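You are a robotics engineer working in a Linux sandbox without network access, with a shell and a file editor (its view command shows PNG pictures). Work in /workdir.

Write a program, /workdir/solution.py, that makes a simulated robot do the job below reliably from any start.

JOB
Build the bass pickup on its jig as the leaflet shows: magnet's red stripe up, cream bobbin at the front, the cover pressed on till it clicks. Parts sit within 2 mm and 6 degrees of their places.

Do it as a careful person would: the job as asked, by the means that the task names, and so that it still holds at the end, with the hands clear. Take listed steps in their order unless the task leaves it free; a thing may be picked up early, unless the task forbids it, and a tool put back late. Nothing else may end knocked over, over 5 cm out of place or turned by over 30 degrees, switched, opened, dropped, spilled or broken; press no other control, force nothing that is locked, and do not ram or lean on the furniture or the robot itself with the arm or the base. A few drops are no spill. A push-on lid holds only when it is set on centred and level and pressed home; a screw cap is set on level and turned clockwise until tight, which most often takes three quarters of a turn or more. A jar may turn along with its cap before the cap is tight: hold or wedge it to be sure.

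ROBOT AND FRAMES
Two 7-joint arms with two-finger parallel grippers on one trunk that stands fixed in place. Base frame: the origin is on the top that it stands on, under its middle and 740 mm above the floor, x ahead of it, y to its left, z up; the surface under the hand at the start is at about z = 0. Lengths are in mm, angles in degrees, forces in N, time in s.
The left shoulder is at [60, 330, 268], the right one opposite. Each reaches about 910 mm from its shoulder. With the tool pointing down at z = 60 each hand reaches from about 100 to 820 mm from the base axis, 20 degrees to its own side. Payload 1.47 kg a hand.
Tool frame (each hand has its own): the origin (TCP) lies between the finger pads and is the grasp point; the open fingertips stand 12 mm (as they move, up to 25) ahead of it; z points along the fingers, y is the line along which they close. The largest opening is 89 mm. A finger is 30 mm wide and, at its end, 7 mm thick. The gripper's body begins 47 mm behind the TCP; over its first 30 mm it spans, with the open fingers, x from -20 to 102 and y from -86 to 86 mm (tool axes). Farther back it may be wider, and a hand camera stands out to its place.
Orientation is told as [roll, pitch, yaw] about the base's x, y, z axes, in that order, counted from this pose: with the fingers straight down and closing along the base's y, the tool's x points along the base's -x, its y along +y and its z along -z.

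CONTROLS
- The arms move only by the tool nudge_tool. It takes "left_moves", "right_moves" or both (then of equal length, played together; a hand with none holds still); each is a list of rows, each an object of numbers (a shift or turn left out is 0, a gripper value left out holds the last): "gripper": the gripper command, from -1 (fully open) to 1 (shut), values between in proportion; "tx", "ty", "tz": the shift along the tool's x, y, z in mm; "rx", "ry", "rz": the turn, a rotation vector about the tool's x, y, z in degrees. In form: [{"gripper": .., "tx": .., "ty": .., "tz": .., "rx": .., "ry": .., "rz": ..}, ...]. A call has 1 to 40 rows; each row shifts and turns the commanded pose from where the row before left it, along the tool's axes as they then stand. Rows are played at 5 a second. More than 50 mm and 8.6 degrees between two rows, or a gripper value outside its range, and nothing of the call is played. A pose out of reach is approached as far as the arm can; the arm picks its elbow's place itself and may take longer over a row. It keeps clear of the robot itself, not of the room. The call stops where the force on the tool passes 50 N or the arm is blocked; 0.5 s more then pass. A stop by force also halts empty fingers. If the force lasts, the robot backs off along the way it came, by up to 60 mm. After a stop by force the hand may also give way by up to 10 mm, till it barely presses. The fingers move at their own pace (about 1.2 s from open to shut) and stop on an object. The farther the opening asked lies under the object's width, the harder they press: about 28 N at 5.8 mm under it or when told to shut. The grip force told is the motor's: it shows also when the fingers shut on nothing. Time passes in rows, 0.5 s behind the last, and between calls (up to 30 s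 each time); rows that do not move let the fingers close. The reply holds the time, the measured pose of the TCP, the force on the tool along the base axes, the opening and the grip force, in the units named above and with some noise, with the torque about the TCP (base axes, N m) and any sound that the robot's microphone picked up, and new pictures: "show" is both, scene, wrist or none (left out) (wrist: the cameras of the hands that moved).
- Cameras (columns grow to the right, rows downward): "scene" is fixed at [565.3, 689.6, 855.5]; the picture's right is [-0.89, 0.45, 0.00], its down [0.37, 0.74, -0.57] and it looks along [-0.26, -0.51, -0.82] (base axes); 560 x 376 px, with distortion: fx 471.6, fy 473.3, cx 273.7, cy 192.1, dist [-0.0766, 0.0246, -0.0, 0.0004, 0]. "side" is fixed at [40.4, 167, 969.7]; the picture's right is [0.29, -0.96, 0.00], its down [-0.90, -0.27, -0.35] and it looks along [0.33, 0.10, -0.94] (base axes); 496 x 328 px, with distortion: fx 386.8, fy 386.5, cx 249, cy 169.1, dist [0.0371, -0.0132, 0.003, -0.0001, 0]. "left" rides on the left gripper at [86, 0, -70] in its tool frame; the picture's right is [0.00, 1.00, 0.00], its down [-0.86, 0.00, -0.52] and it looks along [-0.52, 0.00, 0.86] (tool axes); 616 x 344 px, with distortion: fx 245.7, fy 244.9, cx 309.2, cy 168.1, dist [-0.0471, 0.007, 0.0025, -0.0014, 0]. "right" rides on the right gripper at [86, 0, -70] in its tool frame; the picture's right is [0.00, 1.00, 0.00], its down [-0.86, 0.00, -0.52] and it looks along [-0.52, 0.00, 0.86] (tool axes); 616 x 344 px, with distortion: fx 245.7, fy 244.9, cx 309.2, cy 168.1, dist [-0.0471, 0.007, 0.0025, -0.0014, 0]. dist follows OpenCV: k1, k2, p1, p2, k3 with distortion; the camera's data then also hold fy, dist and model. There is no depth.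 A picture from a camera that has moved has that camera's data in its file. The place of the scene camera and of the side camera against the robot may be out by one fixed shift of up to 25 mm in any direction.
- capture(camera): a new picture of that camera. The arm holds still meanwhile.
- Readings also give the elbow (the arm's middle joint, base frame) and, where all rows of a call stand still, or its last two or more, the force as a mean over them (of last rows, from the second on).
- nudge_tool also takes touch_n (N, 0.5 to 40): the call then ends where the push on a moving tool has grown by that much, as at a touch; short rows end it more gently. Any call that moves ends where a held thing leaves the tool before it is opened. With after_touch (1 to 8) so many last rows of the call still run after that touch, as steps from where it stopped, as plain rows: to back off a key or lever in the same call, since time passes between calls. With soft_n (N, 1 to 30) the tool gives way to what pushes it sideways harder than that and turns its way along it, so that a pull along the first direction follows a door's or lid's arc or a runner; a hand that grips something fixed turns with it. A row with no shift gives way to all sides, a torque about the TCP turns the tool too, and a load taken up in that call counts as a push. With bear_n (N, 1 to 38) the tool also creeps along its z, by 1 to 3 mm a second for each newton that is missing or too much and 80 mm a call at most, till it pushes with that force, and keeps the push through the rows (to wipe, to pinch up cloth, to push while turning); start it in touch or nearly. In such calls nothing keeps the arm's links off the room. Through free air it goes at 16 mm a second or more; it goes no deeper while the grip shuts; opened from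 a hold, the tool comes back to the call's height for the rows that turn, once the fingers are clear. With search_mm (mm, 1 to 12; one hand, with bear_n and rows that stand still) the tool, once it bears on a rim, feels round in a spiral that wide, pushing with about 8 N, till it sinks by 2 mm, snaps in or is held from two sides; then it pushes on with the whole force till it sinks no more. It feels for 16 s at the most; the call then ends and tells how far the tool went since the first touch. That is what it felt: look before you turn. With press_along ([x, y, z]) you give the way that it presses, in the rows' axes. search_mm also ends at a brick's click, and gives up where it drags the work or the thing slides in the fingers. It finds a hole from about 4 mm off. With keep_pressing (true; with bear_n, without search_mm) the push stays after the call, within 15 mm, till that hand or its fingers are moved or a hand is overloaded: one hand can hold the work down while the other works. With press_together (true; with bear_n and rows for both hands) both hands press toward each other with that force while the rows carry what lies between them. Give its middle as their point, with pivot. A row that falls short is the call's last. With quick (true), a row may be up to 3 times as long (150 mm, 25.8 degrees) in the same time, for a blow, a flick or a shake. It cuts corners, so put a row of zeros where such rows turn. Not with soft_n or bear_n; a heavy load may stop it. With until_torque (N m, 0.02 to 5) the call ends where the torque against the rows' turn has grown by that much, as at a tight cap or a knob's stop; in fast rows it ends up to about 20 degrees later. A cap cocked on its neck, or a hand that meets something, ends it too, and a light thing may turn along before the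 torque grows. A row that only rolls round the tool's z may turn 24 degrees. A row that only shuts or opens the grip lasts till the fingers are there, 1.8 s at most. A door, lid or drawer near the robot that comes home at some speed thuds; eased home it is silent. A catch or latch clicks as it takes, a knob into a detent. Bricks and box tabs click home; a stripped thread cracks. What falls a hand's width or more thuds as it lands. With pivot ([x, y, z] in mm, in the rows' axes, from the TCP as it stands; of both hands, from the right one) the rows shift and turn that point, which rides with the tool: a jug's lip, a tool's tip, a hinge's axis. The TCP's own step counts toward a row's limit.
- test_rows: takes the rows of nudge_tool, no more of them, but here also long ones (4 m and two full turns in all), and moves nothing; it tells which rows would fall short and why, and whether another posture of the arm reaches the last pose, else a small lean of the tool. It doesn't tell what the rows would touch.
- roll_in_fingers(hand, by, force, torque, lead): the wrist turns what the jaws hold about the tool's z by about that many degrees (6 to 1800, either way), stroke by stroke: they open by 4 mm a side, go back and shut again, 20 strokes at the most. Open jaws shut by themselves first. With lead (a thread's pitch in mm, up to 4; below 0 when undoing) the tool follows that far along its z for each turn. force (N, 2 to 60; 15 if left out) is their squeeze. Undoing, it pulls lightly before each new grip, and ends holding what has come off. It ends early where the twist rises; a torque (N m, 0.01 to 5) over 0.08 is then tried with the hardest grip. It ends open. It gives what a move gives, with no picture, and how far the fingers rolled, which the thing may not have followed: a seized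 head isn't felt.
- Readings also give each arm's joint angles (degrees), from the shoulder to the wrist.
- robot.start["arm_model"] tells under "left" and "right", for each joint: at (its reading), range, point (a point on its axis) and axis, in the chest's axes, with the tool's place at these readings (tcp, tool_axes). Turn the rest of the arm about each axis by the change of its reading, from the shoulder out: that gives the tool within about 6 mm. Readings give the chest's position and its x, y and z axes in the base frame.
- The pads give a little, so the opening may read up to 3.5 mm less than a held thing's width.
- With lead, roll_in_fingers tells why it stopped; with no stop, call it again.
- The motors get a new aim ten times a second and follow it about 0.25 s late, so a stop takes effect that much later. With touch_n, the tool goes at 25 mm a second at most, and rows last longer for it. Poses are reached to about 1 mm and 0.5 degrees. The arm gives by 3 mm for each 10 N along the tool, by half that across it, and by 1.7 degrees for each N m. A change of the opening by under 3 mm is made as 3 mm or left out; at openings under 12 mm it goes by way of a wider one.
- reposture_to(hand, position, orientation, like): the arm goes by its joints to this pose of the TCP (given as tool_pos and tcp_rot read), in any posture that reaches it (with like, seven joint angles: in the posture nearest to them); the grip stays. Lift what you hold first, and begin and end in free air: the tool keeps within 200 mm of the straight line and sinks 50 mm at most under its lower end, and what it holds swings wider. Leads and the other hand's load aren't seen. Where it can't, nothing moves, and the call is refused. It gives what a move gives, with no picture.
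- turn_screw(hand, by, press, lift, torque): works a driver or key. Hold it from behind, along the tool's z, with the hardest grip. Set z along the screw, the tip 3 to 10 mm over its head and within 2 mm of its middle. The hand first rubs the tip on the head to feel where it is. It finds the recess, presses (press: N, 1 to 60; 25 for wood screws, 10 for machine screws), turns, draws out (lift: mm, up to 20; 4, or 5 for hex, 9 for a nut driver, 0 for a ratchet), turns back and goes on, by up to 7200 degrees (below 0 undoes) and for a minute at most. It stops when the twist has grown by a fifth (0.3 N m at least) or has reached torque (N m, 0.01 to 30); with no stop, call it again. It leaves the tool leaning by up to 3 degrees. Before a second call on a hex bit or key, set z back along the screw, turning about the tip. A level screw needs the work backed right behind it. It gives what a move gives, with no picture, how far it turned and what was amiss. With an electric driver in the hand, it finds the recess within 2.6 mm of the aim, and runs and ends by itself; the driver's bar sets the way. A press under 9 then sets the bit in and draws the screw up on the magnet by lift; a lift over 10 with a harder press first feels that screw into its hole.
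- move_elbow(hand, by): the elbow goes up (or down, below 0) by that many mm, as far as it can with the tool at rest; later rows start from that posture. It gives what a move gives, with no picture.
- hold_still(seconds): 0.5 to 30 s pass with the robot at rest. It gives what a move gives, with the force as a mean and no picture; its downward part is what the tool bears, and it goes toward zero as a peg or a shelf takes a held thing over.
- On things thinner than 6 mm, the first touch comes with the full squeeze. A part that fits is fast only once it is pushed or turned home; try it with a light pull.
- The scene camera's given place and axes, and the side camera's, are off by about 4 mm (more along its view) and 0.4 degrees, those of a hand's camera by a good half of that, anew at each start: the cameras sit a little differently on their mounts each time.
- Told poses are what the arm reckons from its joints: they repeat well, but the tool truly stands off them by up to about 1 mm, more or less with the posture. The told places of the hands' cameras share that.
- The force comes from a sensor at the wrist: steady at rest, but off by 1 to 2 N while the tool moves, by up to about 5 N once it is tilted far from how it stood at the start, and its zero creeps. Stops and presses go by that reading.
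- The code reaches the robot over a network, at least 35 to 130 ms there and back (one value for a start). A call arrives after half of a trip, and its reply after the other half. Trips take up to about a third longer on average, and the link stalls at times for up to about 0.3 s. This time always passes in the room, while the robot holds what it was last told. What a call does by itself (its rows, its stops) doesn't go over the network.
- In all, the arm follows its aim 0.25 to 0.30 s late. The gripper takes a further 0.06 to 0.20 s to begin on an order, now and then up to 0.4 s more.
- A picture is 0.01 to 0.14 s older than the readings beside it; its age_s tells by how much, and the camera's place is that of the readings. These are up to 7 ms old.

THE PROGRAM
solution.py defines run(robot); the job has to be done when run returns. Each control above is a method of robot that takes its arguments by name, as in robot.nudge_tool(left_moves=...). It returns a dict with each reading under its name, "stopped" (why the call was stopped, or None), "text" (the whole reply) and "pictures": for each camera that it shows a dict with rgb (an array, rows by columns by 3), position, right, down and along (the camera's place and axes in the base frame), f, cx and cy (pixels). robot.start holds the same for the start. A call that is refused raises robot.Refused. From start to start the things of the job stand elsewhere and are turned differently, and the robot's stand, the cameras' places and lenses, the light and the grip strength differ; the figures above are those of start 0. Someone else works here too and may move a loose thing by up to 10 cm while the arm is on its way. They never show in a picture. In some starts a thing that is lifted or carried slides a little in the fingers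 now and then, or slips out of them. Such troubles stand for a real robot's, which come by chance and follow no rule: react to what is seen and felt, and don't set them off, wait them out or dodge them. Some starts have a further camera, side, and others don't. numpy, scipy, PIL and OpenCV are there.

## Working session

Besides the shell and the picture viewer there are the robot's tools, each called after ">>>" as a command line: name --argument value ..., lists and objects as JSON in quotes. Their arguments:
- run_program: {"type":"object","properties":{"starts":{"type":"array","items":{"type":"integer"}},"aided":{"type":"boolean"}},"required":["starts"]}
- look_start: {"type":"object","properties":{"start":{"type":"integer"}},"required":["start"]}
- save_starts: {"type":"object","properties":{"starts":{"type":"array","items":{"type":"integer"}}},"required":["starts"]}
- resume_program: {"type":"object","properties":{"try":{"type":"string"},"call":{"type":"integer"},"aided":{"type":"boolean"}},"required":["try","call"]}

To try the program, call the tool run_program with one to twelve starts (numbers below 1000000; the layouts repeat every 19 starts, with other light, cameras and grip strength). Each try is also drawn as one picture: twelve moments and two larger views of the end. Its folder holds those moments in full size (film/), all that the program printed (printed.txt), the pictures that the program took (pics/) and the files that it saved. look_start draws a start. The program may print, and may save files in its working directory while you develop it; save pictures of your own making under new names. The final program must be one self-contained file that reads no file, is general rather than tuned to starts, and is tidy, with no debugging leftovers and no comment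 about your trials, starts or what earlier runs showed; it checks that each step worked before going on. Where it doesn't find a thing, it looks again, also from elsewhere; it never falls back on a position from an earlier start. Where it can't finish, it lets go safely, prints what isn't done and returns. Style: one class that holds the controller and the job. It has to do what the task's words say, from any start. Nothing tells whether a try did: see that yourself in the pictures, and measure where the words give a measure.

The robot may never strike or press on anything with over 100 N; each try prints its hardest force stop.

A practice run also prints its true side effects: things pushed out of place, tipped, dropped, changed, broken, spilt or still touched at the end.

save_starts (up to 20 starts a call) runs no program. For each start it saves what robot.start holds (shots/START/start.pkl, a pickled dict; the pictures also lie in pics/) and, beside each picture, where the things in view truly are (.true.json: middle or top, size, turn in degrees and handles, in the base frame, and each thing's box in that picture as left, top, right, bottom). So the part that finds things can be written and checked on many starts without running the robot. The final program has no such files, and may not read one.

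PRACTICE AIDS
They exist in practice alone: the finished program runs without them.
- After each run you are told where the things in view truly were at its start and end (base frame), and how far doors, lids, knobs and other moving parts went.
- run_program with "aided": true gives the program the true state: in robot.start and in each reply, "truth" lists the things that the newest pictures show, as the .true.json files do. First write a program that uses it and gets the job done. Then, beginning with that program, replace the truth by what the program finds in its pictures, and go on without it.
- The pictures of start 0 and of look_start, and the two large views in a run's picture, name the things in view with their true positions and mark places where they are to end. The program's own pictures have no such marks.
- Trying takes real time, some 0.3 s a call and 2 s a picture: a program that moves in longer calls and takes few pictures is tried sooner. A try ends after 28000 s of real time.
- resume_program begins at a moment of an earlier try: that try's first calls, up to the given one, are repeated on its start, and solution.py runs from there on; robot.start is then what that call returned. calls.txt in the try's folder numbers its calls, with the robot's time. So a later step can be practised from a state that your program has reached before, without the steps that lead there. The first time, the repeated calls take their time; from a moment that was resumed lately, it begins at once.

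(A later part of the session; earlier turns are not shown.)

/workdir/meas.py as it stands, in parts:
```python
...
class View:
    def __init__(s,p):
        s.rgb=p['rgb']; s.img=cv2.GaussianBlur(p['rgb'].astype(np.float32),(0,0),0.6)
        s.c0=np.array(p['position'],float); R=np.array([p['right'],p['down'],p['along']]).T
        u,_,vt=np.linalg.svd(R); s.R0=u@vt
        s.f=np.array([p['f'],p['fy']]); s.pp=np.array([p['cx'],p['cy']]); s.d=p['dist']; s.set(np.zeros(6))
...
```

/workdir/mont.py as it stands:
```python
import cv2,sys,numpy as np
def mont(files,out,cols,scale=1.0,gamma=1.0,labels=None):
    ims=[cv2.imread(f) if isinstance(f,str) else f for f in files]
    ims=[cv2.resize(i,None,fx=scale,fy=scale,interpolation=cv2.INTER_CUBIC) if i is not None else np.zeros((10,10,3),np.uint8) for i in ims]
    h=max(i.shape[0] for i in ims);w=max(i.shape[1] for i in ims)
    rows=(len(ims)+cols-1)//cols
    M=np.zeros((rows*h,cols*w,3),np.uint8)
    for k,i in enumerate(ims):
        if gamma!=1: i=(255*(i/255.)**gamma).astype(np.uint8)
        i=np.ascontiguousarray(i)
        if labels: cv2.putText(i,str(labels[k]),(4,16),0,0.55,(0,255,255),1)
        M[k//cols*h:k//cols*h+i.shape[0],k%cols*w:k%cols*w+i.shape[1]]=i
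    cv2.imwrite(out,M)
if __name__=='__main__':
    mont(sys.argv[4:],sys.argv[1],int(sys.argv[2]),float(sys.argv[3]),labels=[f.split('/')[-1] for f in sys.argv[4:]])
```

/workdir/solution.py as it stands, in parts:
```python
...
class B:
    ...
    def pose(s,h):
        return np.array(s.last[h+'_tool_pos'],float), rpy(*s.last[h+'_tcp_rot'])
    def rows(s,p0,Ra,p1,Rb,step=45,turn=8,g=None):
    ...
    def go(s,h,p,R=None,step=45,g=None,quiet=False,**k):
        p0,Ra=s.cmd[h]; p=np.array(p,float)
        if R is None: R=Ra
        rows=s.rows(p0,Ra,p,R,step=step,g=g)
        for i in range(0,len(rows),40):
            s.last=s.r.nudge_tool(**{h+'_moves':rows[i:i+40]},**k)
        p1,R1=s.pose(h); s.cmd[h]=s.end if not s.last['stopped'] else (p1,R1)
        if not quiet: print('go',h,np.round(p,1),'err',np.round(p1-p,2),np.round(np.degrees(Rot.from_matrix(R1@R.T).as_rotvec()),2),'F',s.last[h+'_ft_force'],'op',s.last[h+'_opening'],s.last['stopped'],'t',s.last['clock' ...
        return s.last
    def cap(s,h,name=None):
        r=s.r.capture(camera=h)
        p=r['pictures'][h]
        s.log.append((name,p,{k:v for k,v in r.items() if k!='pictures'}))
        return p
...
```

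View /workdir/view/a.png

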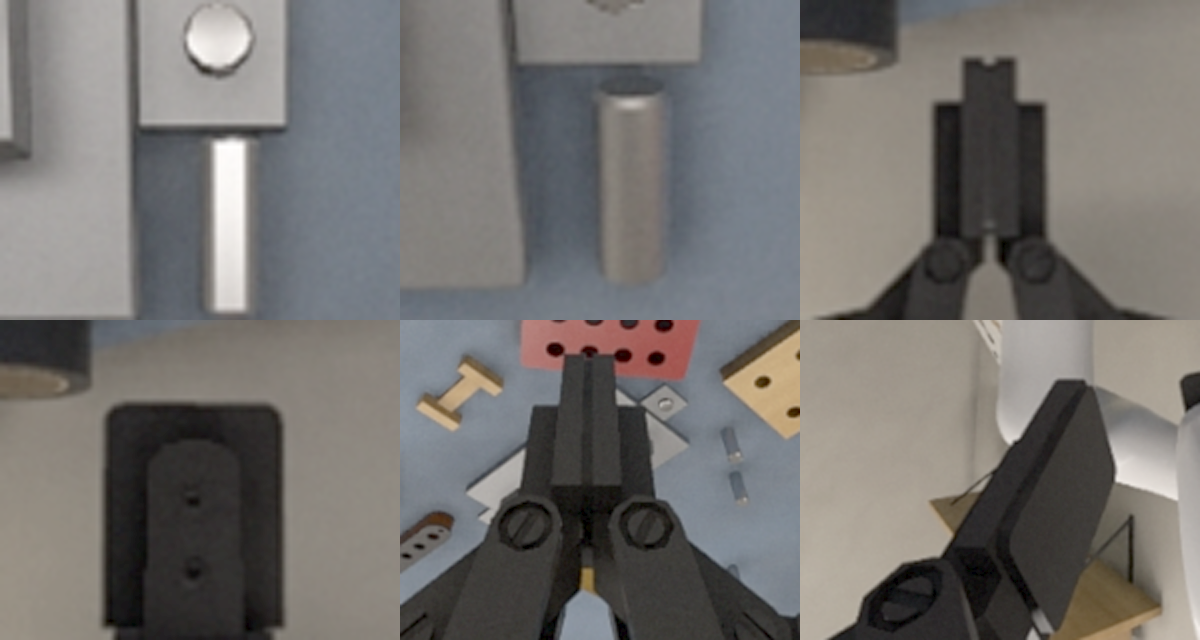

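```bash
cd /workdir
cat > core.py <<'EOF'
from types import SimpleNamespace

import cv2
import numpy as np
from scipy.spatial.transform import Rotation

HANDS = ("left", "right")
SHOULDER = {"left": np.array([60.0, 330.0]), "right": np.array([60.0, -330.0])}
DOWN = np.diag([-1.0, 1.0, -1.0, 1.0])
FULL_OPENING = 88.8
inv = np.linalg.inv


def frame(place=(0, 0, 0), yaw=0.0, pitch=0.0, roll=0.0):
    pose = np.eye(4)
    pose[:3, :3] = Rotation.from_euler("xyz", [roll, pitch, yaw], degrees=True).as_matrix()
    pose[:3, 3] = place
    return pose


def from_step(step):
    pose = np.eye(4)
    pose[:3, :3] = Rotation.from_rotvec(step[3:6], degrees=True).as_matrix()
    pose[:3, 3] = step[:3]
    return pose


def to_step(pose):
    return np.r_[pose[:3, 3], Rotation.from_matrix(pose[:3, :3]).as_rotvec(degrees=True)]


def carry(pose, points):
    return np.asarray(points, float) @ pose[:3, :3].T + pose[:3, 3]


def raised(pose, height):
    return frame((0, 0, height)) @ pose


def yaw_of(pose):
    return np.degrees(np.arctan2(pose[1, 0] - pose[0, 1], pose[0, 0] + pose[1, 1]))


def tilt_of(pose):
    return np.degrees(np.arccos(np.clip(abs(pose[2, 2]), 0, 1)))


def tip_ahead(opening):
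    return np.sqrt(54.7 ** 2 - (opening / 2 - 9.45) ** 2) - 30


def line(a, b, z, count):
    a, b = np.array([*a, z], float), np.array([*b, z], float)
    along = (np.arange(count) + 1) / (count + 1)
    return np.c_[a + along[:, None] * (b - a), np.tile((b - a) / np.linalg.norm(b - a), (count, 1))]


def arc(x, y, z, radius, count, start=0, end=360):
    a = np.radians(start + (np.arange(count) + 0.5) / count * (end - start))
    return np.c_[x + radius * np.cos(a), y + radius * np.sin(a), z + 0 * a, -np.sin(a), np.cos(a), 0 * a]


def polygon(corners, z, spacing=4.0):
    sides = zip(corners, corners[1:] + corners[:1])
    return np.vstack([line(a, b, z, max(3, int(np.hypot(b[0] - a[0], b[1] - a[1]) / spacing))) for a, b in sides])


def rectangle(length, width, z, spacing=4.0, x=0.0):
    a, b = length / 2, width / 2
    return polygon([(x + a, -b), (x + a, b), (x - a, b), (x - a, -b)], z, spacing)


def wall(rim, depth):
    foot = rim - [0, 0, depth, 0, 0, 0]
    return np.r_[np.c_[rim, np.full(len(rim), -depth)], np.c_[foot, np.full(len(rim), depth)]]


def mark(rim):
    return np.c_[rim, np.zeros(len(rim))]


def box(x, y, z):
    return np.array([x, y, z], float).T


def hand_boxes(opening):
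    tip, half = tip_ahead(opening), opening / 2
    boxes = []
    for side in (1, -1):
        span = lambda a, b: sorted((side * a, side * b))
        boxes += [box((-15, 15), span(half, half + 7), (tip - 40, tip)),
                  box((-9, 9), span(half + 7, half + 15), (tip - 45, tip - 7)),
                  box((-14, 14), span(half, half + 28), (tip - 55, tip - 38)),
                  box((-16, 16), span(0, max(60, half + 42)), (-77, tip - 55))]
    return boxes


HOLE_X = (-28.5, -9.5, 9.5, 28.5)
ROW_Y = 11.6


def jig_outline(L1=149, W1=79, H1=7, L2=122, W2=33.5, H2=18.5, LE=97, WE=11.5, HE=3):
    ears = [line((s * LE, -s * WE), (s * LE, s * WE), HE, 6) for s in (1, -1)]
    for s in (1, -1):
        ears += [line((s * (L1 / 2 + 2), -s * WE), (s * LE, -s * WE), HE, 5), line((s * LE, s * WE), (s * (L1 / 2 + 2), s * WE), HE, 5)]
    return np.vstack([wall(rectangle(L1, W1, H1, 5), H1), wall(rectangle(L2, W2, H2, 5), H2 - H1), wall(np.vstack(ears), HE)])


def plate_outline(L=122, W=52, xc=47, ye=5, T=1.6, hx=54, hr=2.5):
    a, b = L / 2, W / 2
    rim = polygon([(a, -ye), (a, ye), (xc, b), (-xc, b), (-a, ye), (-a, -ye), (-xc, -b), (xc, -b)], T, 3)
    return np.vstack([wall(rim, T)] + [mark(arc(s * hx, 0, T, hr, 12)) for s in (1, -1)])


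def bobbin_outline(L=88, W=22.4, H=13, r=5.0, sx=39, sr=2.0):
    h = W / 2
    a = L / 2 - h
    rim = np.vstack([line((a, h), (-a, h), H, 20), line((-a, -h), (a, -h), H, 20), arc(a, 0, H, h, 14, -90, 90), arc(-a, 0, H, h, 14, 90, 270)])
    return np.vstack([wall(rim, H)] + [mark(arc(x, 0, H, r, 16)) for x in HOLE_X] + [mark(arc(s * sx, 0, H, sr, 8)) for s in (1, -1)])


def cover_outline(L=95, W=52, H=22, r=5.3, y=ROW_Y):
    return np.vstack([wall(rectangle(L, W, H), H)] + [mark(arc(x, s * y, H, r, 14)) for x in HOLE_X for s in (1, -1)])


def magnet_outline(L=64, W=12, H=6, l=40, w=5):
    return np.vstack([wall(rectangle(L, W, H, 2.5), H), mark(rectangle(l, w, H, 2))])


class Core:
    def __init__(self, robot):
        self.robot = robot
        self.reply = robot.start
        self.readings = dict(robot.start)
        self.hand = "left"
        self.aim = {hand: self.tool(hand) for hand in HANDS}
        self.mount = {hand: np.eye(4) for hand in HANDS}

    def tool(self, hand=None):
        hand = hand or self.hand
        roll, pitch, yaw = self.readings[hand + "_tcp_rot"]
        return frame(self.readings[hand + "_tool_pos"], yaw, pitch, roll) @ DOWN

    def opening(self):
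        return self.readings[self.hand + "_opening"]

    def force(self):
        return np.array(self.readings[self.hand + "_ft_force"], float)

    def wound_yaw(self, pose):
        reach = pose[:2, 3] - SHOULDER[self.hand]
        azimuth = np.degrees(np.arctan2(reach[1], reach[0]))
        return azimuth + (yaw_of(pose @ DOWN) - azimuth) % 360 - 360

    def between(self, start, end, stride=45.0):
        yaws = np.array([self.wound_yaw(start), self.wound_yaw(end)])
        leans = np.array([to_step(frame(yaw=-yaw) @ pose @ DOWN)[3:] for yaw, pose in zip(yaws, (start, end))])
        shift = end[:3, 3] - start[:3, 3]
        turn = np.hypot(yaws[1] - yaws[0], np.linalg.norm(leans[1] - leans[0]))
        count = int(np.ceil(max(np.linalg.norm(shift) / stride, turn / 8.0, 1)))
        return [frame(start[:3, 3] + t * shift, yaws[0] + t * (yaws[1] - yaws[0]))
                @ from_step(np.r_[0, 0, 0, leans[0] + t * (leans[1] - leans[0])]) @ DOWN
                for t in np.arange(1, count + 1) / count]

    def rows_for(self, poses):
        aim, rows = self.aim[self.hand], []
        for pose in poses:
            step = np.round(to_step(inv(aim) @ pose), 1)
            rows.append(dict(zip(("tx", "ty", "tz", "rx", "ry", "rz"), step.tolist())))
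            aim = aim @ from_step(step)
        return rows, aim

    def play(self, rows, **options):
        self.reply = self.robot.nudge_tool(**{self.hand + "_moves": rows}, **options)
        self.readings.update(self.reply)
        return self.reply

    def move(self, *waypoints, stride=45.0, opening=None, rest=0, show="none", **options):
        poses, last = [], self.aim[self.hand]
        for pose in waypoints:
            poses += self.between(last, pose, stride)
            last = pose
        poses += [last] * rest
        for first in range(0, len(poses), 40):
            rows, aim = self.rows_for(poses[first:first + 40])
            if opening is not None:
                rows[0]["gripper"] = float(np.clip(1 - 2 * opening / FULL_OPENING, -1, 1))
            self.play(rows, show=show if first + 40 >= len(poses) else "none", **options)
            miss = to_step(inv(aim) @ self.tool())
            if self.reply["stopped"] or np.linalg.norm(miss[:3]) > 6 or np.linalg.norm(miss[3:]) > 4:
                self.aim[self.hand] = self.tool()
                return False
            self.aim[self.hand] = aim
        return True

    def grip(self, opening):
        self.play([{"gripper": float(np.clip(1 - 2 * opening / FULL_OPENING, -1, 1))}], show="none")
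        return self.opening()

    def view_of(self, camera, picture):
        told = np.eye(4)
        u, _, vt = np.linalg.svd(np.array([picture["right"], picture["down"], picture["along"]], float).T)
        told[:3, :3], told[:3, 3] = u @ vt, picture["position"]
        rgb = np.asarray(picture["rgb"], np.float32)
        return SimpleNamespace(camera=camera, told=told, image=cv2.GaussianBlur(rgb, (0, 0), 0.6),
                               focal=np.array([picture["f"], picture.get("fy", picture["f"])]),
                               centre=np.array([picture["cx"], picture["cy"]]), dist=picture.get("dist", np.zeros(5)),
                               tool=self.tool(camera), opening=self.readings[camera + "_opening"])

    def look(self, *waypoints, **options):
        self.move(*(waypoints or [self.aim[self.hand]]), rest=3, show="wrist", **options)
        pictures = self.reply.get("pictures") or {}
        if self.hand not in pictures:
            pictures = self.robot.capture(camera=self.hand)["pictures"]
        return self.view_of(self.hand, pictures[self.hand])

    def camera(self, view):
        return view.told @ self.mount[view.camera]

    def project(self, view, points, camera=None):
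        camera = self.camera(view) if camera is None else camera
        local = (points - camera[:3, 3]) @ camera[:3, :3]
        depth = np.maximum(local[..., 2], 1e-3)
        x, y = np.clip(local[..., 0] / depth, -2, 2), np.clip(local[..., 1] / depth, -2, 2)
        k1, k2, p1, p2, k3 = view.dist
        r = x * x + y * y
        k = 1 + r * (k1 + r * (k2 + r * k3))
        bent = np.stack([x * k + 2 * p1 * x * y + p2 * (r + 2 * x * x), y * k + p1 * (r + 2 * y * y) + 2 * p2 * x * y], -1)
        return bent * view.focal + view.centre

    def screened(self, view, points, pose, boxes, margin=0.0):
        local = inv(pose)
        eye = carry(local, self.camera(view)[:3, 3])
        rays = carry(local, points) - eye
        rays[rays == 0] = 1e-9
        hidden = np.zeros(len(points), bool)
        for low, high in boxes:
            a, b = (low - margin - eye) / rays, (high + margin - eye) / rays
            enter, leave = np.minimum(a, b).max(1), np.maximum(a, b).min(1)
            hidden |= (enter < leave) & (enter < 1) & (leave > 0)
        return hidden

    def seen_edges(self, view, outline, pose, screens):
        points = carry(pose, outline[:, :3])
        pixels = self.project(view, points)
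        tangent = self.project(view, carry(pose, outline[:, :3] + 0.3 * outline[:, 3:6])) - pixels
        normal = np.c_[tangent[:, 1], -tangent[:, 0]] / (np.linalg.norm(tangent, axis=1)[:, None] + 1e-9)
        depth = outline[:, 6]
        gap = abs(((self.project(view, points + depth[:, None] * pose[:3, 2]) - pixels) * normal).sum(1))
        outward = np.c_[outline[:, 4], -outline[:, 3], 0 * depth] @ pose[:3, :3].T
        facing = ((self.camera(view)[:3, 3] - points) * outward).sum(1) > 0
        seen = (depth == 0) | np.where(facing, gap > 3.0, depth < 0) | (facing & (gap < 0.6) & (depth < 0))
        seen &= np.all((pixels > 4) & (pixels < np.array(view.image.shape[1::-1]) - 5), axis=1)
        seen &= ~self.screened(view, points, view.tool, hand_boxes(view.opening), 1.5)
        for place, boxes in screens:
            seen &= ~self.screened(view, points, pose if place is None else place, boxes)
        return seen, pixels[seen], normal[seen]

    @staticmethod
    def nearest_edges(view, pixels, normal, reach):
        offsets = np.arange(-reach - 1, reach + 1.01, 0.25)
        profile = 0
        for side in (-1, 0, 1):
            at = (pixels + side * normal[:, ::-1] * [1, -1])[:, None] + offsets[:, None] * normal[:, None]
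            profile = profile + cv2.remap(view.image, at.astype(np.float32), None, cv2.INTER_CUBIC) / 3
        slope = np.linalg.norm(profile[:, 4:] - profile[:, :-4], axis=2)
        offsets = offsets[3:-3]
        before, here, after = slope[:, :-2], slope[:, 1:-1], slope[:, 2:]
        merit = (here >= before) * (here > after) * np.sqrt(here) * np.exp(-0.5 * (offsets / (0.7 * reach)) ** 2)
        best = (np.arange(len(pixels)), merit.argmax(1))
        curve = np.minimum(before[best] - 2 * here[best] + after[best], -1e-6)
        offset = offsets[best[1]] + 0.125 * (before[best] - after[best]) / curve
        return pixels + offset[:, None] * normal, (merit[best] > 0) & (here[best] > 2.5)

    def fit(self, outline, guess, views, spread, screens=(), reaches=(6, 4, 2.5, 1.5, 1.5), mount_spread=None):
        hand = views[0].camera
        spread = np.r_[spread, mount_spread if mount_spread is not None else []]
        state = np.zeros(len(spread))
        if mount_spread is not None:
            state[6:] = to_step(self.mount[hand])
        for reach in reaches:
            matches, expected = [], 0
            for view in views:
                seen, pixels, normal = self.seen_edges(view, outline, guess @ from_step(state), screens)
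                expected += len(pixels)
                if len(pixels):
                    edges, found = self.nearest_edges(view, pixels, normal, reach)
                    matches.append((view, outline[seen][found, :3], edges[found], normal[found]))

            def misses(state):
                pose = guess @ from_step(state)
                mount = from_step(state[6:]) if mount_spread is not None else None
                return np.concatenate([[]] + [((self.project(view, carry(pose, points), None if mount is None else view.told @ mount) - edges) * normal).sum(1)
                                       for view, points, edges, normal in matches])

            miss = misses(state)
            slopes = np.array([(misses(state + 1e-3 * unit) - miss) / 1e-3 for unit in np.eye(len(state))]).T
            for _ in range(4):
                weight = 1 / (1 + (miss / max(0.4, reach / 4)) ** 2)
                change = -np.linalg.solve((slopes.T * weight) @ slopes + np.diag(spread ** -2.0), (slopes.T * weight) @ miss + state / spread ** 2)
                state, miss = state + change, miss + slopes @ change
            if mount_spread is not None:
                self.mount[hand] = from_step(state[6:])
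        return guess @ from_step(state), (abs(miss) < 0.7).sum() / max(expected, 20)
EOF
cat > exp_tail.py <<'EOF'

import pickle, os
FLAT=[20,20,.3,.2,.2,20]
FREE=[20,20,10,10,10,20]
def fm(T): return np.round(np.r_[T[:3,3],Rotation.from_matrix(T[:3,:3]).as_euler('xyz',degrees=True)],2).tolist()
class X(Core):
    log=[]
    def look(s,*a,name='',**k):
        v=super().look(*a,**k); s.log.append((name,v)); return v
    def say(s,t=''):
        r=s.reply; print(t,'tool',fm(s.tool()@DOWN),'F',r.get(s.hand+'_ft_force'),'op',s.opening(),'gf',r.get(s.hand+'_grip_force'),r['stopped'],[l for l in r['text'].split('\n') if not l.startswith(('left_','right_','chest','clock'))][:4])
    def at(s,T,place,yaw,op): return T@frame(place,yaw)@DOWN@frame((0,0,-tip_ahead(op)))
    def travel(s,goal,z=130,**k):
        a=s.aim[s.hand]; up=raised(a,max(0,z-a[2,3])); ov=raised(goal,max(0,z-goal[2,3]))
        return [up,ov,goal]
    def save(s):
        L=[(n,{**vars(v),'image':None}) for n,v in s.log]
        pickle.dump(dict(log=[(n,v.image.astype(np.float16),d) for (n,v),(_,d) in zip(s.log,L)],mount=s.mount),open('log.pkl','wb'))
EOF
cat > e1.py <<'EOF'
def run(robot):
    s=X(robot)
    try:
        print(os.path.exists('/workdir/core.py'), os.getcwd())
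        s.hand='right'; s.move(frame((300,-400,300),-180)@DOWN); s.hand='left'
        J=frame((353,199,0),-135)
        vs=[s.look(frame((353,199,115),y)@DOWN,name='jig') if i else s.look(*s.travel(frame((353,199,115),y)@DOWN,250),name='jig') for i,y in enumerate((-315,-225,-135,-70))]
        J,q=s.fit(jig_outline(),J,vs,FLAT,mount_spread=[3,3,3,.4,.4,.4],reaches=(7,5,4,3,2,1.5,1.5)); print('jig',fm(J),q,to_step(s.mount['left']).round(2))
        P=frame((331,348,0),137)
        v1=s.look(*s.travel(s.at(P,(0,0,70),90,88)),name='plate0'); P,q=s.fit(plate_outline(),P,[v1],FLAT); print('plate',fm(P),q)
        v2=s.look(s.at(P,(0,0,45),90,88),name='plate0'); P,q=s.fit(plate_outline(),P,[v1,v2],FLAT); print('plate',fm(P),q)
        print(s.fit(plate_outline(),P,[v1,v2],FREE)[0].round(3))
        s.move(s.at(P,(0,0,9),90,81),stride=10,touch_n=6,rest=2); s.say('down')
        s.grip(0); s.say('grip')
        H=inv(s.tool())@P; print('held nominal',fm(H))
        v=s.look(name='plate_held'); Q,q=s.fit(plate_outline(),v.tool@H,[v],FREE); print('held',fm(inv(v.tool)@Q),q)
        v=s.look(raised(s.aim['left'],60),stride=15,name='plate_held'); s.say('lift'); Q,q=s.fit(plate_outline(),v.tool@H,[v],FREE); H=inv(v.tool)@Q; print('held',fm(H),q)
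        seat=J@frame((0,0,18.5),180)
        if abs(s.wound_yaw(seat@inv(H))+225)>45: seat=J@frame((0,0,18.5),0)
        v=s.look(*s.travel(raised(seat@inv(H),15),90),stride=30,name='plate_hover'); s.say('hover'); Q,q=s.fit(plate_outline(),v.tool@H,[v],FREE); H=inv(v.tool)@Q; print('held',fm(H),q)
        H0=H
        g=seat@inv(H); print('goal',fm(g@DOWN))
        s.move(raised(g,9),stride=3,rest=2); s.say('above')
        s.move(raised(g,-3),stride=2,touch_n=5); s.say('touch')
        v=s.look(name='plate_down'); s.say('seated'); Q,q=s.fit(plate_outline(),v.tool@H,[v],FREE); print('plate in jig',fm(inv(J)@Q),q)
        s.grip(88.8); s.say('open')
        vs=[s.look(raised(s.aim['left'],50),stride=15,name='plate_on')]
        vs+=[s.look(frame((353,199,115),y)@DOWN,name='plate_on') for y in (-315,-135)]
        Q,q=s.fit(plate_outline(),Q,vs,FREE); print('plate in jig',fm(inv(J)@Q),q,fm(Q))
    finally: s.save()
EOF
cat core.py exp_tail.py e1.py > solution.py
```

```text
(no output)
```

>>> run_program --starts '[7]'

```text
start 7: the program ran to its end; ended at 60 s after 20 calls; force stops 0; side effects: none; picture: runs/011_start7/film.png
truly, at the start (base frame, mm): brass baseplate middle [331.0, 348.0, 9.0], turned 137.0 degrees; bar magnet middle [495.0, 213.0, 3.0], turned 84.0 degrees; cream bobbin middle [551.0, 188.0, 7.0], turned -104.0 degrees; black bobbin middle [484.0, 288.0, 7.0], turned 45.0 degrees; pole piece middle [367.0, -18.0, 13.0], turned 100.0 degrees; pole piece middle [217.0, 6.0, 13.0], turned 12.0 degrees; pole piece middle [262.0, -16.0, 13.0], turned -137.0 degrees; pole piece middle [312.0, 246.0, 13.0], turned -120.0 degrees; pole piece middle [217.0, 335.0, 13.0], turned 100.0 degrees; pole piece middle [247.0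, 166.0, 13.0], turned -79.0 degrees; pole piece middle [157.0, 246.0, 13.0], turned 54.0 degrees; pole piece middle [234.0, 212.0, 13.0], turned 115.0 degrees; pickup cover middle [331.0, 70.0, 11.0], turned -7.0 degrees; magnet rest middle [424.0, 127.0, 5.0], turned -135.0 degrees; leaflet middle [611.0, 5.0, 133.0], turned -139.0 degrees; pole rack middle [191.0, 92.0, 7.0], turned -135.0 degrees
truly, at the end (base frame, mm): brass baseplate middle [353.0, 198.0, 29.0], turned 45.0 degrees; bar magnet middle [495.0, 213.0, 3.0], turned 84.0 degrees; cream bobbin middle [551.0, 188.0, 7.0], turned -104.0 degrees; black bobbin middle [484.0, 288.0, 7.0], turned 45.0 degrees; pole piece middle [367.0, -18.0, 13.0], turned 100.0 degrees; pole piece middle [217.0, 6.0, 13.0], turned 12.0 degrees; pole piece middle [262.0, -16.0, 13.0], turned -137.0 degrees; pole piece middle [312.0, 246.0, 13.0], turned -120.0 degrees; pole piece middle [217.0, 335.0, 13.0], turned 100.0 degrees; pole piece middle [247.0, 166.0, 13.0], turned -79.0 degrees; pole piece middle [157.0, 246.0, 13.0], turned 54.0 degrees; pole piece middle [234.0, 212.0, 13.0], turned 115.0 degrees; pickup cover middle [331.0, 70.0, 11.0], turned -7.0 degrees; magnet rest middle [424.0, 127.0, 5.0], turned -135.0 degrees; pole rack middle [191.0, 92.0, 7.0], turned -135.0 degrees; baseplate rest middle [456.0, 371.0, 6.0], turned -135.0 degrees
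True /workdir/runs/011_start7
jig [352.6, 198.4, 0.0, 0.01, -0.01, -135.1] 0.8723723723723724 [-0.84  1.91  1.16  0.09  0.28  0.19]
plate [329.71, 347.88, 0.42, 0.05, -0.01, 137.21] 0.8924731182795699
plate [329.89, 348.11, 0.98, 0.11, -0.01, 137.1] 1.0
[[-7.32000e-01 -6.82000e-01  3.00000e-03  3.30031e+02]
 [ 6.82000e-01 -7.32000e-01  1.00000e-03  3.48205e+02]
 [ 1.00000e-03  3.00000e-03  1.00000e+00  1.24400e+00]
 [ 0.00000e+00  0.00000e+00  0.00000e+00  1.00000e+00]]
down tool [329.6, 347.7, 25.7, 0.0, -0.2, -132.9] F [-0.3, -0.2, 0.3] op 88.9 gf 0.0 None ["left joints allow a turn about the tool's z of: [260.0, -140.0]"]
grip tool [329.9, 348.5, 25.7, 0.1, -0.2, -133.0] F [-0.7, 0.0, 0.5] op 81.1 gf 27.2 None ["left joints allow a turn about the tool's z of: [260.0, -140.0]"]
held nominal [-0.21, 0.21, 24.72, 179.91, 0.11, -90.1]
held [-0.08, -0.14, 24.36, 179.87, 0.53, -89.59] 1.0
lift tool [329.8, 348.0, 85.3, 0.1, -0.2, -133.0] F [-0.1, 0.0, -1.0] op 81.1 gf 26.9 None ["left joints allow a turn about the tool's z of: [260.0, -180.0]"]
held [0.02, -0.11, 24.54, -179.95, 0.48, -89.7] 1.0
hover tool [352.1, 198.6, 58.3, 0.4, 0.0, 135.2] F [-0.1, 0.0, -0.9] op 81.1 gf 26.8 None ["left joints allow a turn about the tool's z of: [160.0, -200.0]"]
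held [0.2, 0.45, 24.3, 179.56, -0.09, -90.14] 1.0
goal [352.88, 198.71, 42.81, -0.07, -0.43, 134.77]
above tool [352.6, 198.3, 51.6, 0.0, -0.1, 134.8] F [0.9, -0.1, -0.8] op 81.1 gf 27.0 None ["left joints allow a turn about the tool's z of: [160.0, -200.0]"]
touch tool [352.9, 198.3, 45.7, 0.1, -0.1, 134.7] F [0.0, 0.1, 0.4] op 81.1 gf 27.4 stopped in row 5 (left hand): the force on the tool changed by as much as was asked; the commanded pose now lies on the row's line, as far along as the tool got ["left joints allow a turn about the tool's z of: [160.0, -200.0]", "stopped in row 5 (left hand): the force on the tool changed by as much as was asked; the commanded pose now lies on the row's line, as far along as the tool got"]
seated tool [352.9, 198.3, 45.7, 0.1, -0.1, 134.7] F [0.1, -0.2, -0.1] op 81.1 gf 27.3 None ["left joints allow a turn about the tool's z of: [160.0, -200.0]"]
plate in jig [0.35, 0.25, 21.64, -0.11, -0.0, 179.76] 1.0
open tool [352.9, 198.3, 45.6, 0.1, -0.1, 134.7] F [-0.1, -0.3, 0.2] op 88.9 gf 0.1 None ["left joints allow a turn about the tool's z of: [160.0, -200.0]"]
plate in jig [0.38, -0.16, 20.68, 0.02, 0.22, 179.7] 0.8885630498533724 [352.21, 198.25, 20.68, 0.01, 0.24, 44.6]
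```

```bash
cd /workdir && cat > lg.py <<'EOF'
import pickle,numpy as np,cv2
from types import SimpleNamespace
from mont import mont
def load(d):
    D=pickle.load(open(f'/workdir/runs/{d}/log.pkl','rb')); out=[]
    for n,im,v in D['log']:
        v=SimpleNamespace(**v); v.image=im.astype(np.float32); v.name=n; out.append(v)
    return out,D['mount']
def bgr(v): return np.clip(v.image[...,::-1],0,255).astype(np.uint8)
def crop(v,x=309,y=160,w=300,h=220,k=1.5): return cv2.resize(bgr(v)[max(0,y-h//2):y+h//2,x-w//2:x+w//2],None,fx=k,fy=k,interpolation=cv2.INTER_CUBIC)
EOF
python -c "
from lg import *
V,m=load('011_start7'); print([v.name for v in V])
mont([crop(V[i],y=210) for i in (6,8,9,10,11,12)],'view/a.png',3,1,gamma=0.8)
"
```

```text
['jig', 'jig', 'jig', 'jig', 'plate0', 'plate0', 'plate_held', 'plate_held', 'plate_hover', 'plate_down', 'plate_on', 'plate_on', 'plate_on']
```

View /workdir/view/a.png

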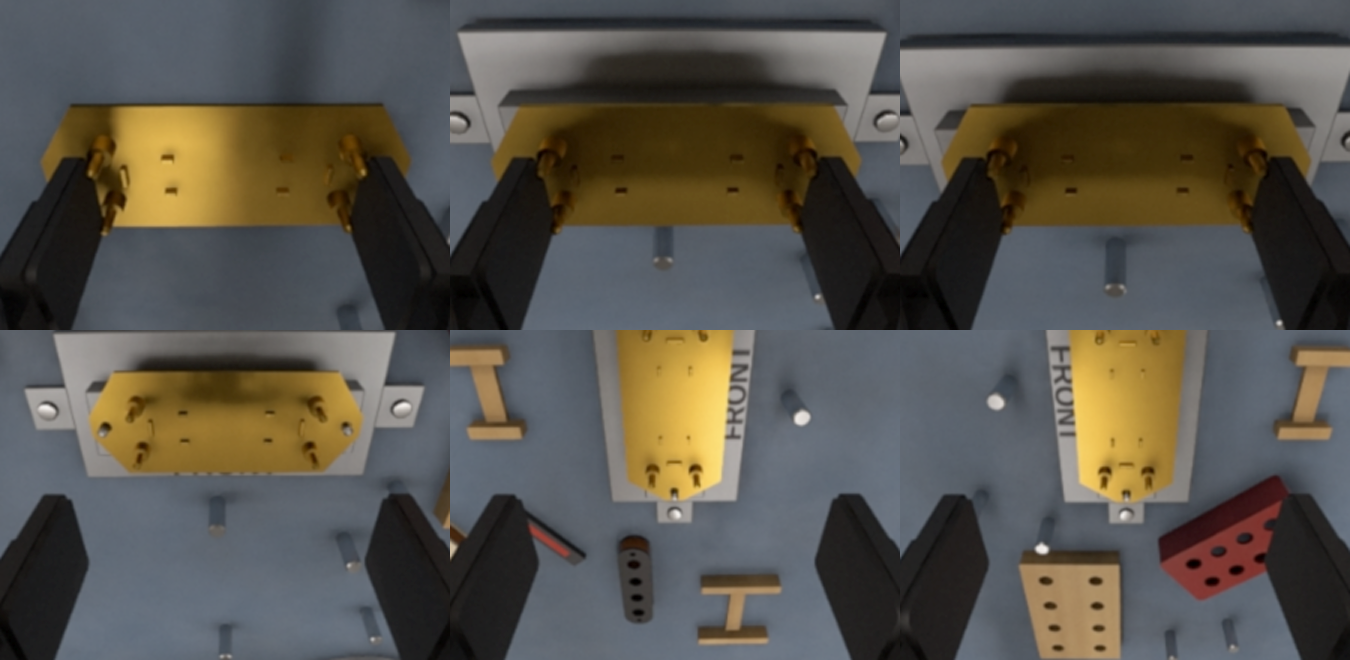

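```bash
cd /workdir && sed -i 's/def jig_outline(L1=149, W1=79, H1=7, L2=122, W2=33.5, H2=18.5, LE=97, WE=11.5, HE=3)/def jig_outline(L1=150, W1=80, H1=8, L2=124, W2=34, H2=20, LE=98, WE=12, HE=3)/' core.py && sed -i "s/if not l.startswith(('left_','right_','chest','clock'))\]\[:4\]/if not l.startswith(('left_','right_','chest','clock','left joints','right joints','stopped','truth'))][:4]/; s/,r\['stopped'\],/,(r['stopped'] or '')[:70],/" exp_tail.py
cat > e2.py <<'EOF'
def run(robot):
    s=X(robot)
    def truth(name,near=None):
        ts=[t for t in s.reply.get('truth',[]) if t['name']==name]
        if near is not None: ts.sort(key=lambda t:np.hypot(*(np.array(t['centre'][:2])-near)))
        return frame((*ts[0]['centre'][:2],0),ts[0]['yaw']) if ts else None
    def best(T,place,yaws,op):
        return min((s.at(T,place,y,op) for y in yaws),key=lambda g:abs(s.wound_yaw(g)-np.degrees(np.arctan2(*(g[1::-1,3]-SHOULDER['left'][::-1])))+180))
    def pick(name,P,out,yaws,width,pre,z):
        v1=s.look(*s.travel(best(P,(0,0,80),yaws,pre)),name=name,opening=88.8)
        t=truth(name)
        if t is not None and np.linalg.norm(t[:3,3]-P[:3,3])>5:
            P=t; v1=s.look(*s.travel(best(P,(0,0,80),yaws,pre)),name=name)
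        P,q=s.fit(out,P,[v1],FLAT); print(name,fm(P),round(q,2))
        g=best(P,(0,0,z),yaws,width)
        v2=s.look(raised(g,35),name=name); P,q=s.fit(out,P,[v1,v2],FLAT); print(name,fm(P),round(q,2),'free',fm(s.fit(out,P,[v1,v2],FREE)[0]))
        g=best(P,(0,0,z),yaws,width); s.grip(pre)
        s.move(g,stride=10,touch_n=6,rest=2); s.grip(0); s.say('grip')
        H=inv(s.tool())@P; print(' held nominal',fm(H))
        v=s.look(raised(s.aim['left'],60),stride=15,name=name+'_held'); s.say(' lift'); Q,q=s.fit(out,v.tool@H,[v],FREE); H=inv(v.tool)@Q; print(' held',fm(H),round(q,2))
        return H
    def place(name,H,seat,out,hover,short,pre,force=5):
        seat=min((seat,seat@frame(yaw=180)),key=lambda t:abs(s.wound_yaw(t@inv(H))+205))
        v=s.look(*s.travel(raised(seat@inv(H),hover),100),stride=30,name=name+'_hover'); Q,q=s.fit(out,v.tool@H,[v],FREE); H=inv(v.tool)@Q; print(' held',fm(H),round(q,2))
        g=seat@inv(H); print(' goal',fm(g@DOWN))
        s.move(raised(g,short),stride=2.5,touch_n=force); s.say(' touch')
        v=s.look(name=name+'_down'); Q,q=s.fit(out,v.tool@H,[v],FREE); print(' in jig',fm(inv(J)@Q),round(q,2))
        s.grip(pre)
        vs=[s.look(raised(s.aim['left'],50),stride=15,name=name+'_on')]
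        vs+=[s.look(raised(J@frame(yaw=y)@DOWN,100),name=name+'_on',opening=88.8) for y in (-90,)]
        Q,q=s.fit(out,Q,vs,FREE); print(' after',fm(inv(J)@Q),round(q,2)); return Q
    try:
        s.hand='right'; s.move(frame((300,-400,300),-180)@DOWN); s.hand='left'
        J=frame((353,199,0),-135)
        vs=[s.look(*(s.travel(frame((353,199,115),y)@DOWN,250) if not i else [frame((353,199,115),y)@DOWN]),name='jig') for i,y in enumerate((-315,-225,-135,-70))]
        vs+=[s.look(frame((353+x,199+y,z),w)@DOWN,name='jig') for x,y,z,w in ((-40,-40,90,-135),(40,40,160,-135),(40,-40,80,-225),(-50,50,130,-225))]
        J,q=s.fit(jig_outline(),J,vs,FLAT,mount_spread=[3,3,3,.4,.4,.4],reaches=(7,5,4,3,2,1.5,1.5)); print('jig',fm(J),q,to_step(s.mount['left']).round(2))
        H=pick('brass baseplate',frame((331,348,0),137),plate_outline(),(90,270),81,88.8,9)
        P=place('plate',H,J@frame((0,0,20)),plate_outline(),15,-3,88.8)
        P=frame(P[:3,3],yaw_of(J)+(yaw_of(P)-yaw_of(J)+90)%180-90); P[2,3]=J[2,3]+20
        H=pick('bar magnet',frame((495,213,0),84),magnet_outline(),(0,180),12,24,1.5)
        place('magnet',H,P@frame((0,0,1.6)),magnet_outline(),22,-3,18)
        H=pick('cream bobbin',frame((551,188,0),-104),bobbin_outline(),(0,180),22.4,34,6)
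        B1=place('cream',H,P@frame((0,-ROW_Y,7.6)),bobbin_outline(),16,-3,30)
        H=pick('black bobbin',frame((484,288,0),45),bobbin_outline(),(0,180),22.4,34,9)
        B2=place('black',H,P@frame((0,ROW_Y,7.6)),bobbin_outline(),18,-3,28)
        pickle.dump((J,P,B1,B2,s.mount),open('st.pkl','wb'))
    finally: s.save()
EOF
cat core.py exp_tail.py e2.py > solution.py
```

```text
(no output)
```

>>> run_program --starts '[7]' --aided true

```text
start 7: the program ran to its end; ended at 145 s after 58 calls; force stops 0; side effects: none; picture: runs/012_start7/film.png
truly, at the start (base frame, mm): brass baseplate middle [331.0, 348.0, 9.0], turned 137.0 degrees; bar magnet middle [495.0, 213.0, 3.0], turned 84.0 degrees; cream bobbin middle [551.0, 188.0, 7.0], turned -104.0 degrees; black bobbin middle [484.0, 288.0, 7.0], turned 45.0 degrees; pole piece middle [367.0, -18.0, 13.0], turned 100.0 degrees; pole piece middle [217.0, 6.0, 13.0], turned 12.0 degrees; pole piece middle [262.0, -16.0, 13.0], turned -137.0 degrees; pole piece middle [312.0, 246.0, 13.0], turned -120.0 degrees; pole piece middle [217.0, 335.0, 13.0], turned 100.0 degrees; pole piece middle [247.0, 166.0, 13.0], turned -79.0 degrees; pole piece middle [157.0, 246.0, 13.0], turned 54.0 degrees; pole piece middle [234.0, 212.0, 13.0], turned 115.0 degrees; pickup cover middle [331.0, 70.0, 11.0], turned -7.0 degrees; magnet rest middle [424.0, 127.0, 5.0], turned -135.0 degrees; leaflet middle [611.0, 5.0, 133.0], turned -139.0 degrees; pole rack middle [191.0, 92.0, 7.0], turned -135.0 degrees
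truly, at the end (base frame, mm): brass baseplate middle [354.0, 198.0, 29.0], turned 45.0 degrees; bar magnet middle [354.0, 198.0, 25.0], turned -135.0 degrees; cream bobbin middle [345.0, 206.0, 35.0], turned 45.0 degrees; black bobbin middle [362.0, 190.0, 35.0], turned 45.0 degrees; pole piece middle [367.0, -18.0, 13.0], turned 100.0 degrees; pole piece middle [217.0, 6.0, 13.0], turned 12.0 degrees; pole piece middle [262.0, -16.0, 13.0], turned -137.0 degrees; pole piece middle [312.0, 246.0, 13.0], turned -120.0 degrees; pole piece middle [217.0, 335.0, 13.0], turned 100.0 degrees; pole piece middle [247.0, 166.0, 13.0], turned -79.0 degrees; pole piece middle [157.0, 246.0, 13.0], turned 54.0 degrees; pole piece middle [234.0, 212.0, 13.0], turned 115.0 degrees; pickup cover middle [331.0, 70.0, 11.0], turned -7.0 degrees; magnet rest middle [424.0, 127.0, 5.0], turned -135.0 degrees; pole rack middle [191.0, 92.0, 7.0], turned -135.0 degrees; baseplate rest middle [456.0, 371.0, 6.0], turned -135.0 degrees
179.88] 0.91
bar magnet [493.32, 214.54, 0.03, 0.0, -0.01, 83.58] 0.9
bar magnet [493.51, 214.77, 0.13, 0.0, -0.05, 83.62] 0.86 free [493.63, 210.72, 7.05, -2.92, 3.96, 84.25]
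grip tool [493.4, 215.0, 25.8, 0.2, -0.2, 83.5] F [0.2, -0.2, 0.3] op 12.1 gf 28.2  []
 held nominal [0.31, -0.22, 25.67, 179.8, -0.15, 179.88]
 lift tool [493.4, 215.0, 85.8, 0.2, -0.2, 83.5] F [-0.2, -0.3, -0.5] op 12.1 gf 27.8  []
 held [1.22, 0.33, 23.53, 178.3, 0.37, 179.82] 0.91
 held [-0.03, -0.32, 24.37, 178.6, 0.29, 179.8] 0.91
 goal [352.8, 198.42, 45.96, 1.4, 0.29, -134.81]
 touch tool [352.0, 198.3, 47.9, 1.3, 0.4, -134.7] F [-0.6, -0.2, 0.6] op 12.1 gf 28.2 stopped in row 10 (left hand): the force on the tool changed by as muc []
 in jig [-1.86, 0.36, 25.98, 1.21, 2.04, 0.26] 0.88
 after [-0.2, 0.47, 23.14, 0.62, -0.09, 0.16] 0.89
cream bobbin [550.76, 189.83, 0.19, 0.0, 0.09, -103.53] 0.83
cream bobbin [550.87, 189.98, 0.71, 0.0, 0.23, -103.6] 0.75 free [550.15, 188.05, 4.08, -1.13, -0.97, -103.63]
grip tool [550.8, 189.8, 30.7, 0.2, -0.1, 76.5] F [-0.2, -0.3, 0.2] op 22.2 gf 27.6  []
 held nominal [-0.14, -0.13, 29.99, -179.79, -0.13, 0.1]
 lift tool [551.3, 189.9, 90.6, 0.2, -0.1, 76.5] F [-0.3, -0.3, -0.6] op 22.2 gf 27.7  []
 held [1.28, 0.75, 27.45, 179.05, 0.49, -0.29] 0.91
 held [0.73, -0.03, 27.39, -179.46, 0.45, -0.24] 0.96
 goal [344.27, 206.23, 54.97, 0.55, -0.45, -134.85]
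 touch tool [345.2, 206.0, 59.0, -0.2, -0.4, -135.0] F [-0.3, -0.6, 0.2] op 22.2 gf 28.2 stopped in row 8 (left hand): the force on the tool changed by as much []
 in jig [-0.52, -10.58, 31.31, 0.98, -0.22, 179.98] 0.98
 after [0.25, -11.1, 29.8, 1.89, 0.32, -179.93] 0.85
black bobbin [482.68, 288.76, 0.24, -0.0, 0.09, 45.45] 0.92
black bobbin [482.68, 288.66, 0.8, -0.0, 0.23, 45.39] 0.87 free [483.48, 289.5, 2.9, 0.02, -0.51, 45.46]
grip tool [481.7, 289.5, 34.0, 0.4, -0.2, -134.5] F [-0.1, -0.2, 0.3] op 22.2 gf 27.9  []
 held nominal [0.21, 1.06, 33.21, -179.6, -0.03, 0.11]
 lift tool [481.8, 289.6, 93.9, 0.4, -0.2, -134.5] F [-0.1, -0.3, -0.7] op 22.2 gf 27.9  []
 held [0.92, -0.33, 31.36, -179.36, 0.41, 0.08] 0.98
 held [1.0, -0.59, 31.38, -179.08, 0.37, -0.09] 0.95
 goal [360.81, 189.52, 58.97, 0.92, -0.37, -134.7]
 touch tool [360.7, 190.0, 66.7, 1.3, -0.4, -134.5] F [-0.1, -0.2, 0.6] op 22.2 gf 28.1 stopped in row 7 (left hand): the force on the tool changed by as much []
 in jig [-0.54, 12.62, 35.18, -0.17, -0.04, -179.76] 0.88
 after [-0.05, 10.27, 29.75, 9.53, 0.24, -179.87] 0.85
```

```bash
cd /workdir && head -16 runs/012_start7/printed.txt | cut -c1-170; python -c "
from lg import *
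V,m=load('012_start7'); print([(i,v.name) for i,v in enumerate(V)][8:])
mont([crop(V[i],y=y,w=200,h=150,k=2) for i,y in ((17,200),(18,200),(19,200),(20,150),(25,200),(26,200),(28,140),(32,200),(33,200),(34,150),(35,150),(16,170))],'view/a.png',4,0.9,gamma=0.7)
"
```

```text
jig [352.29, 198.94, -0.02, 0.1, -0.01, -134.73] 0.6700389105058365 [-1.42  3.23 -0.44  0.32  0.49 -0.13]
brass baseplate [329.52, 346.41, 0.03, 0.01, -0.02, 137.9] 0.71
brass baseplate [329.19, 347.09, 0.57, 0.05, -0.02, 137.71] 0.55 free [330.16, 348.62, 2.95, -0.23, -0.22, 137.35]
grip tool [328.7, 346.8, 25.2, 0.2, 0.0, -132.4] F [-0.4, -0.2, 0.4] op 81.1 gf 27.4  []
 held nominal [0.54, 0.08, 24.63, -179.95, 0.22, -90.11]
 lift tool [329.3, 347.3, 84.8, 0.2, 0.0, -132.4] F [-0.1, 0.0, -1.2] op 81.1 gf 28.0  []
 held [2.28, -0.47, 22.09, 179.99, 0.48, -89.51] 1.0
 held [2.07, 0.59, 22.01, 179.56, 0.13, -89.89] 1.0
 goal [351.33, 200.79, 42.01, 0.14, -0.34, 135.38]
 touch tool [351.3, 200.4, 45.0, 0.2, 0.1, 135.5] F [-0.5, -0.4, 1.5] op 81.1 gf 27.2 stopped in row 7 (left hand): the force on the tool changed by as much []
 in jig [0.08, 0.69, 23.21, -0.33, -0.04, 179.94] 1.0
 after [-0.08, 1.05, 23.42, -1.41, 0.05, -179.88] 0.91
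bar magnet [493.32, 214.54, 0.03, 0.0, -0.01, 83.58] 0.9
bar magnet [493.51, 214.77, 0.13, 0.0, -0.05, 83.62] 0.86 free [493.63, 210.72, 7.05, -2.92, 3.96, 84.25]
grip tool [493.4, 215.0, 25.8, 0.2, -0.2, 83.5] F [0.2, -0.2, 0.3] op 12.1 gf 28.2  []
 held nominal [0.31, -0.22, 25.67, 179.8, -0.15, 179.88]
[(8, 'brass baseplate'), (9, 'brass baseplate'), (10, 'brass baseplate_held'), (11, 'plate_hover'), (12, 'plate_down'), (13, 'plate_on'), (14, 'plate_on'), (15, 'bar magnet'), (16, 'bar magnet'), (17, 'bar magnet_held'), (18, 'magnet_hover'), (19, 'magnet_down'), (20, 'magnet_on'), (21, 'magnet_on'), (22, 'cream bobbin'), (23, 'cream bobbin'), (24, 'cream bobbin_held'), (25, 'cream_hover'), (26, 'cream_down'), (27, 'cream_on'), (28, 'cream_on'), (29, 'black bobbin'), (30, 'black bobbin'), (31, 'black bobbin_held'), (32, 'black_hover'), (33, 'black_down'), (34, 'black_on'), (35, 'black_on')]
```

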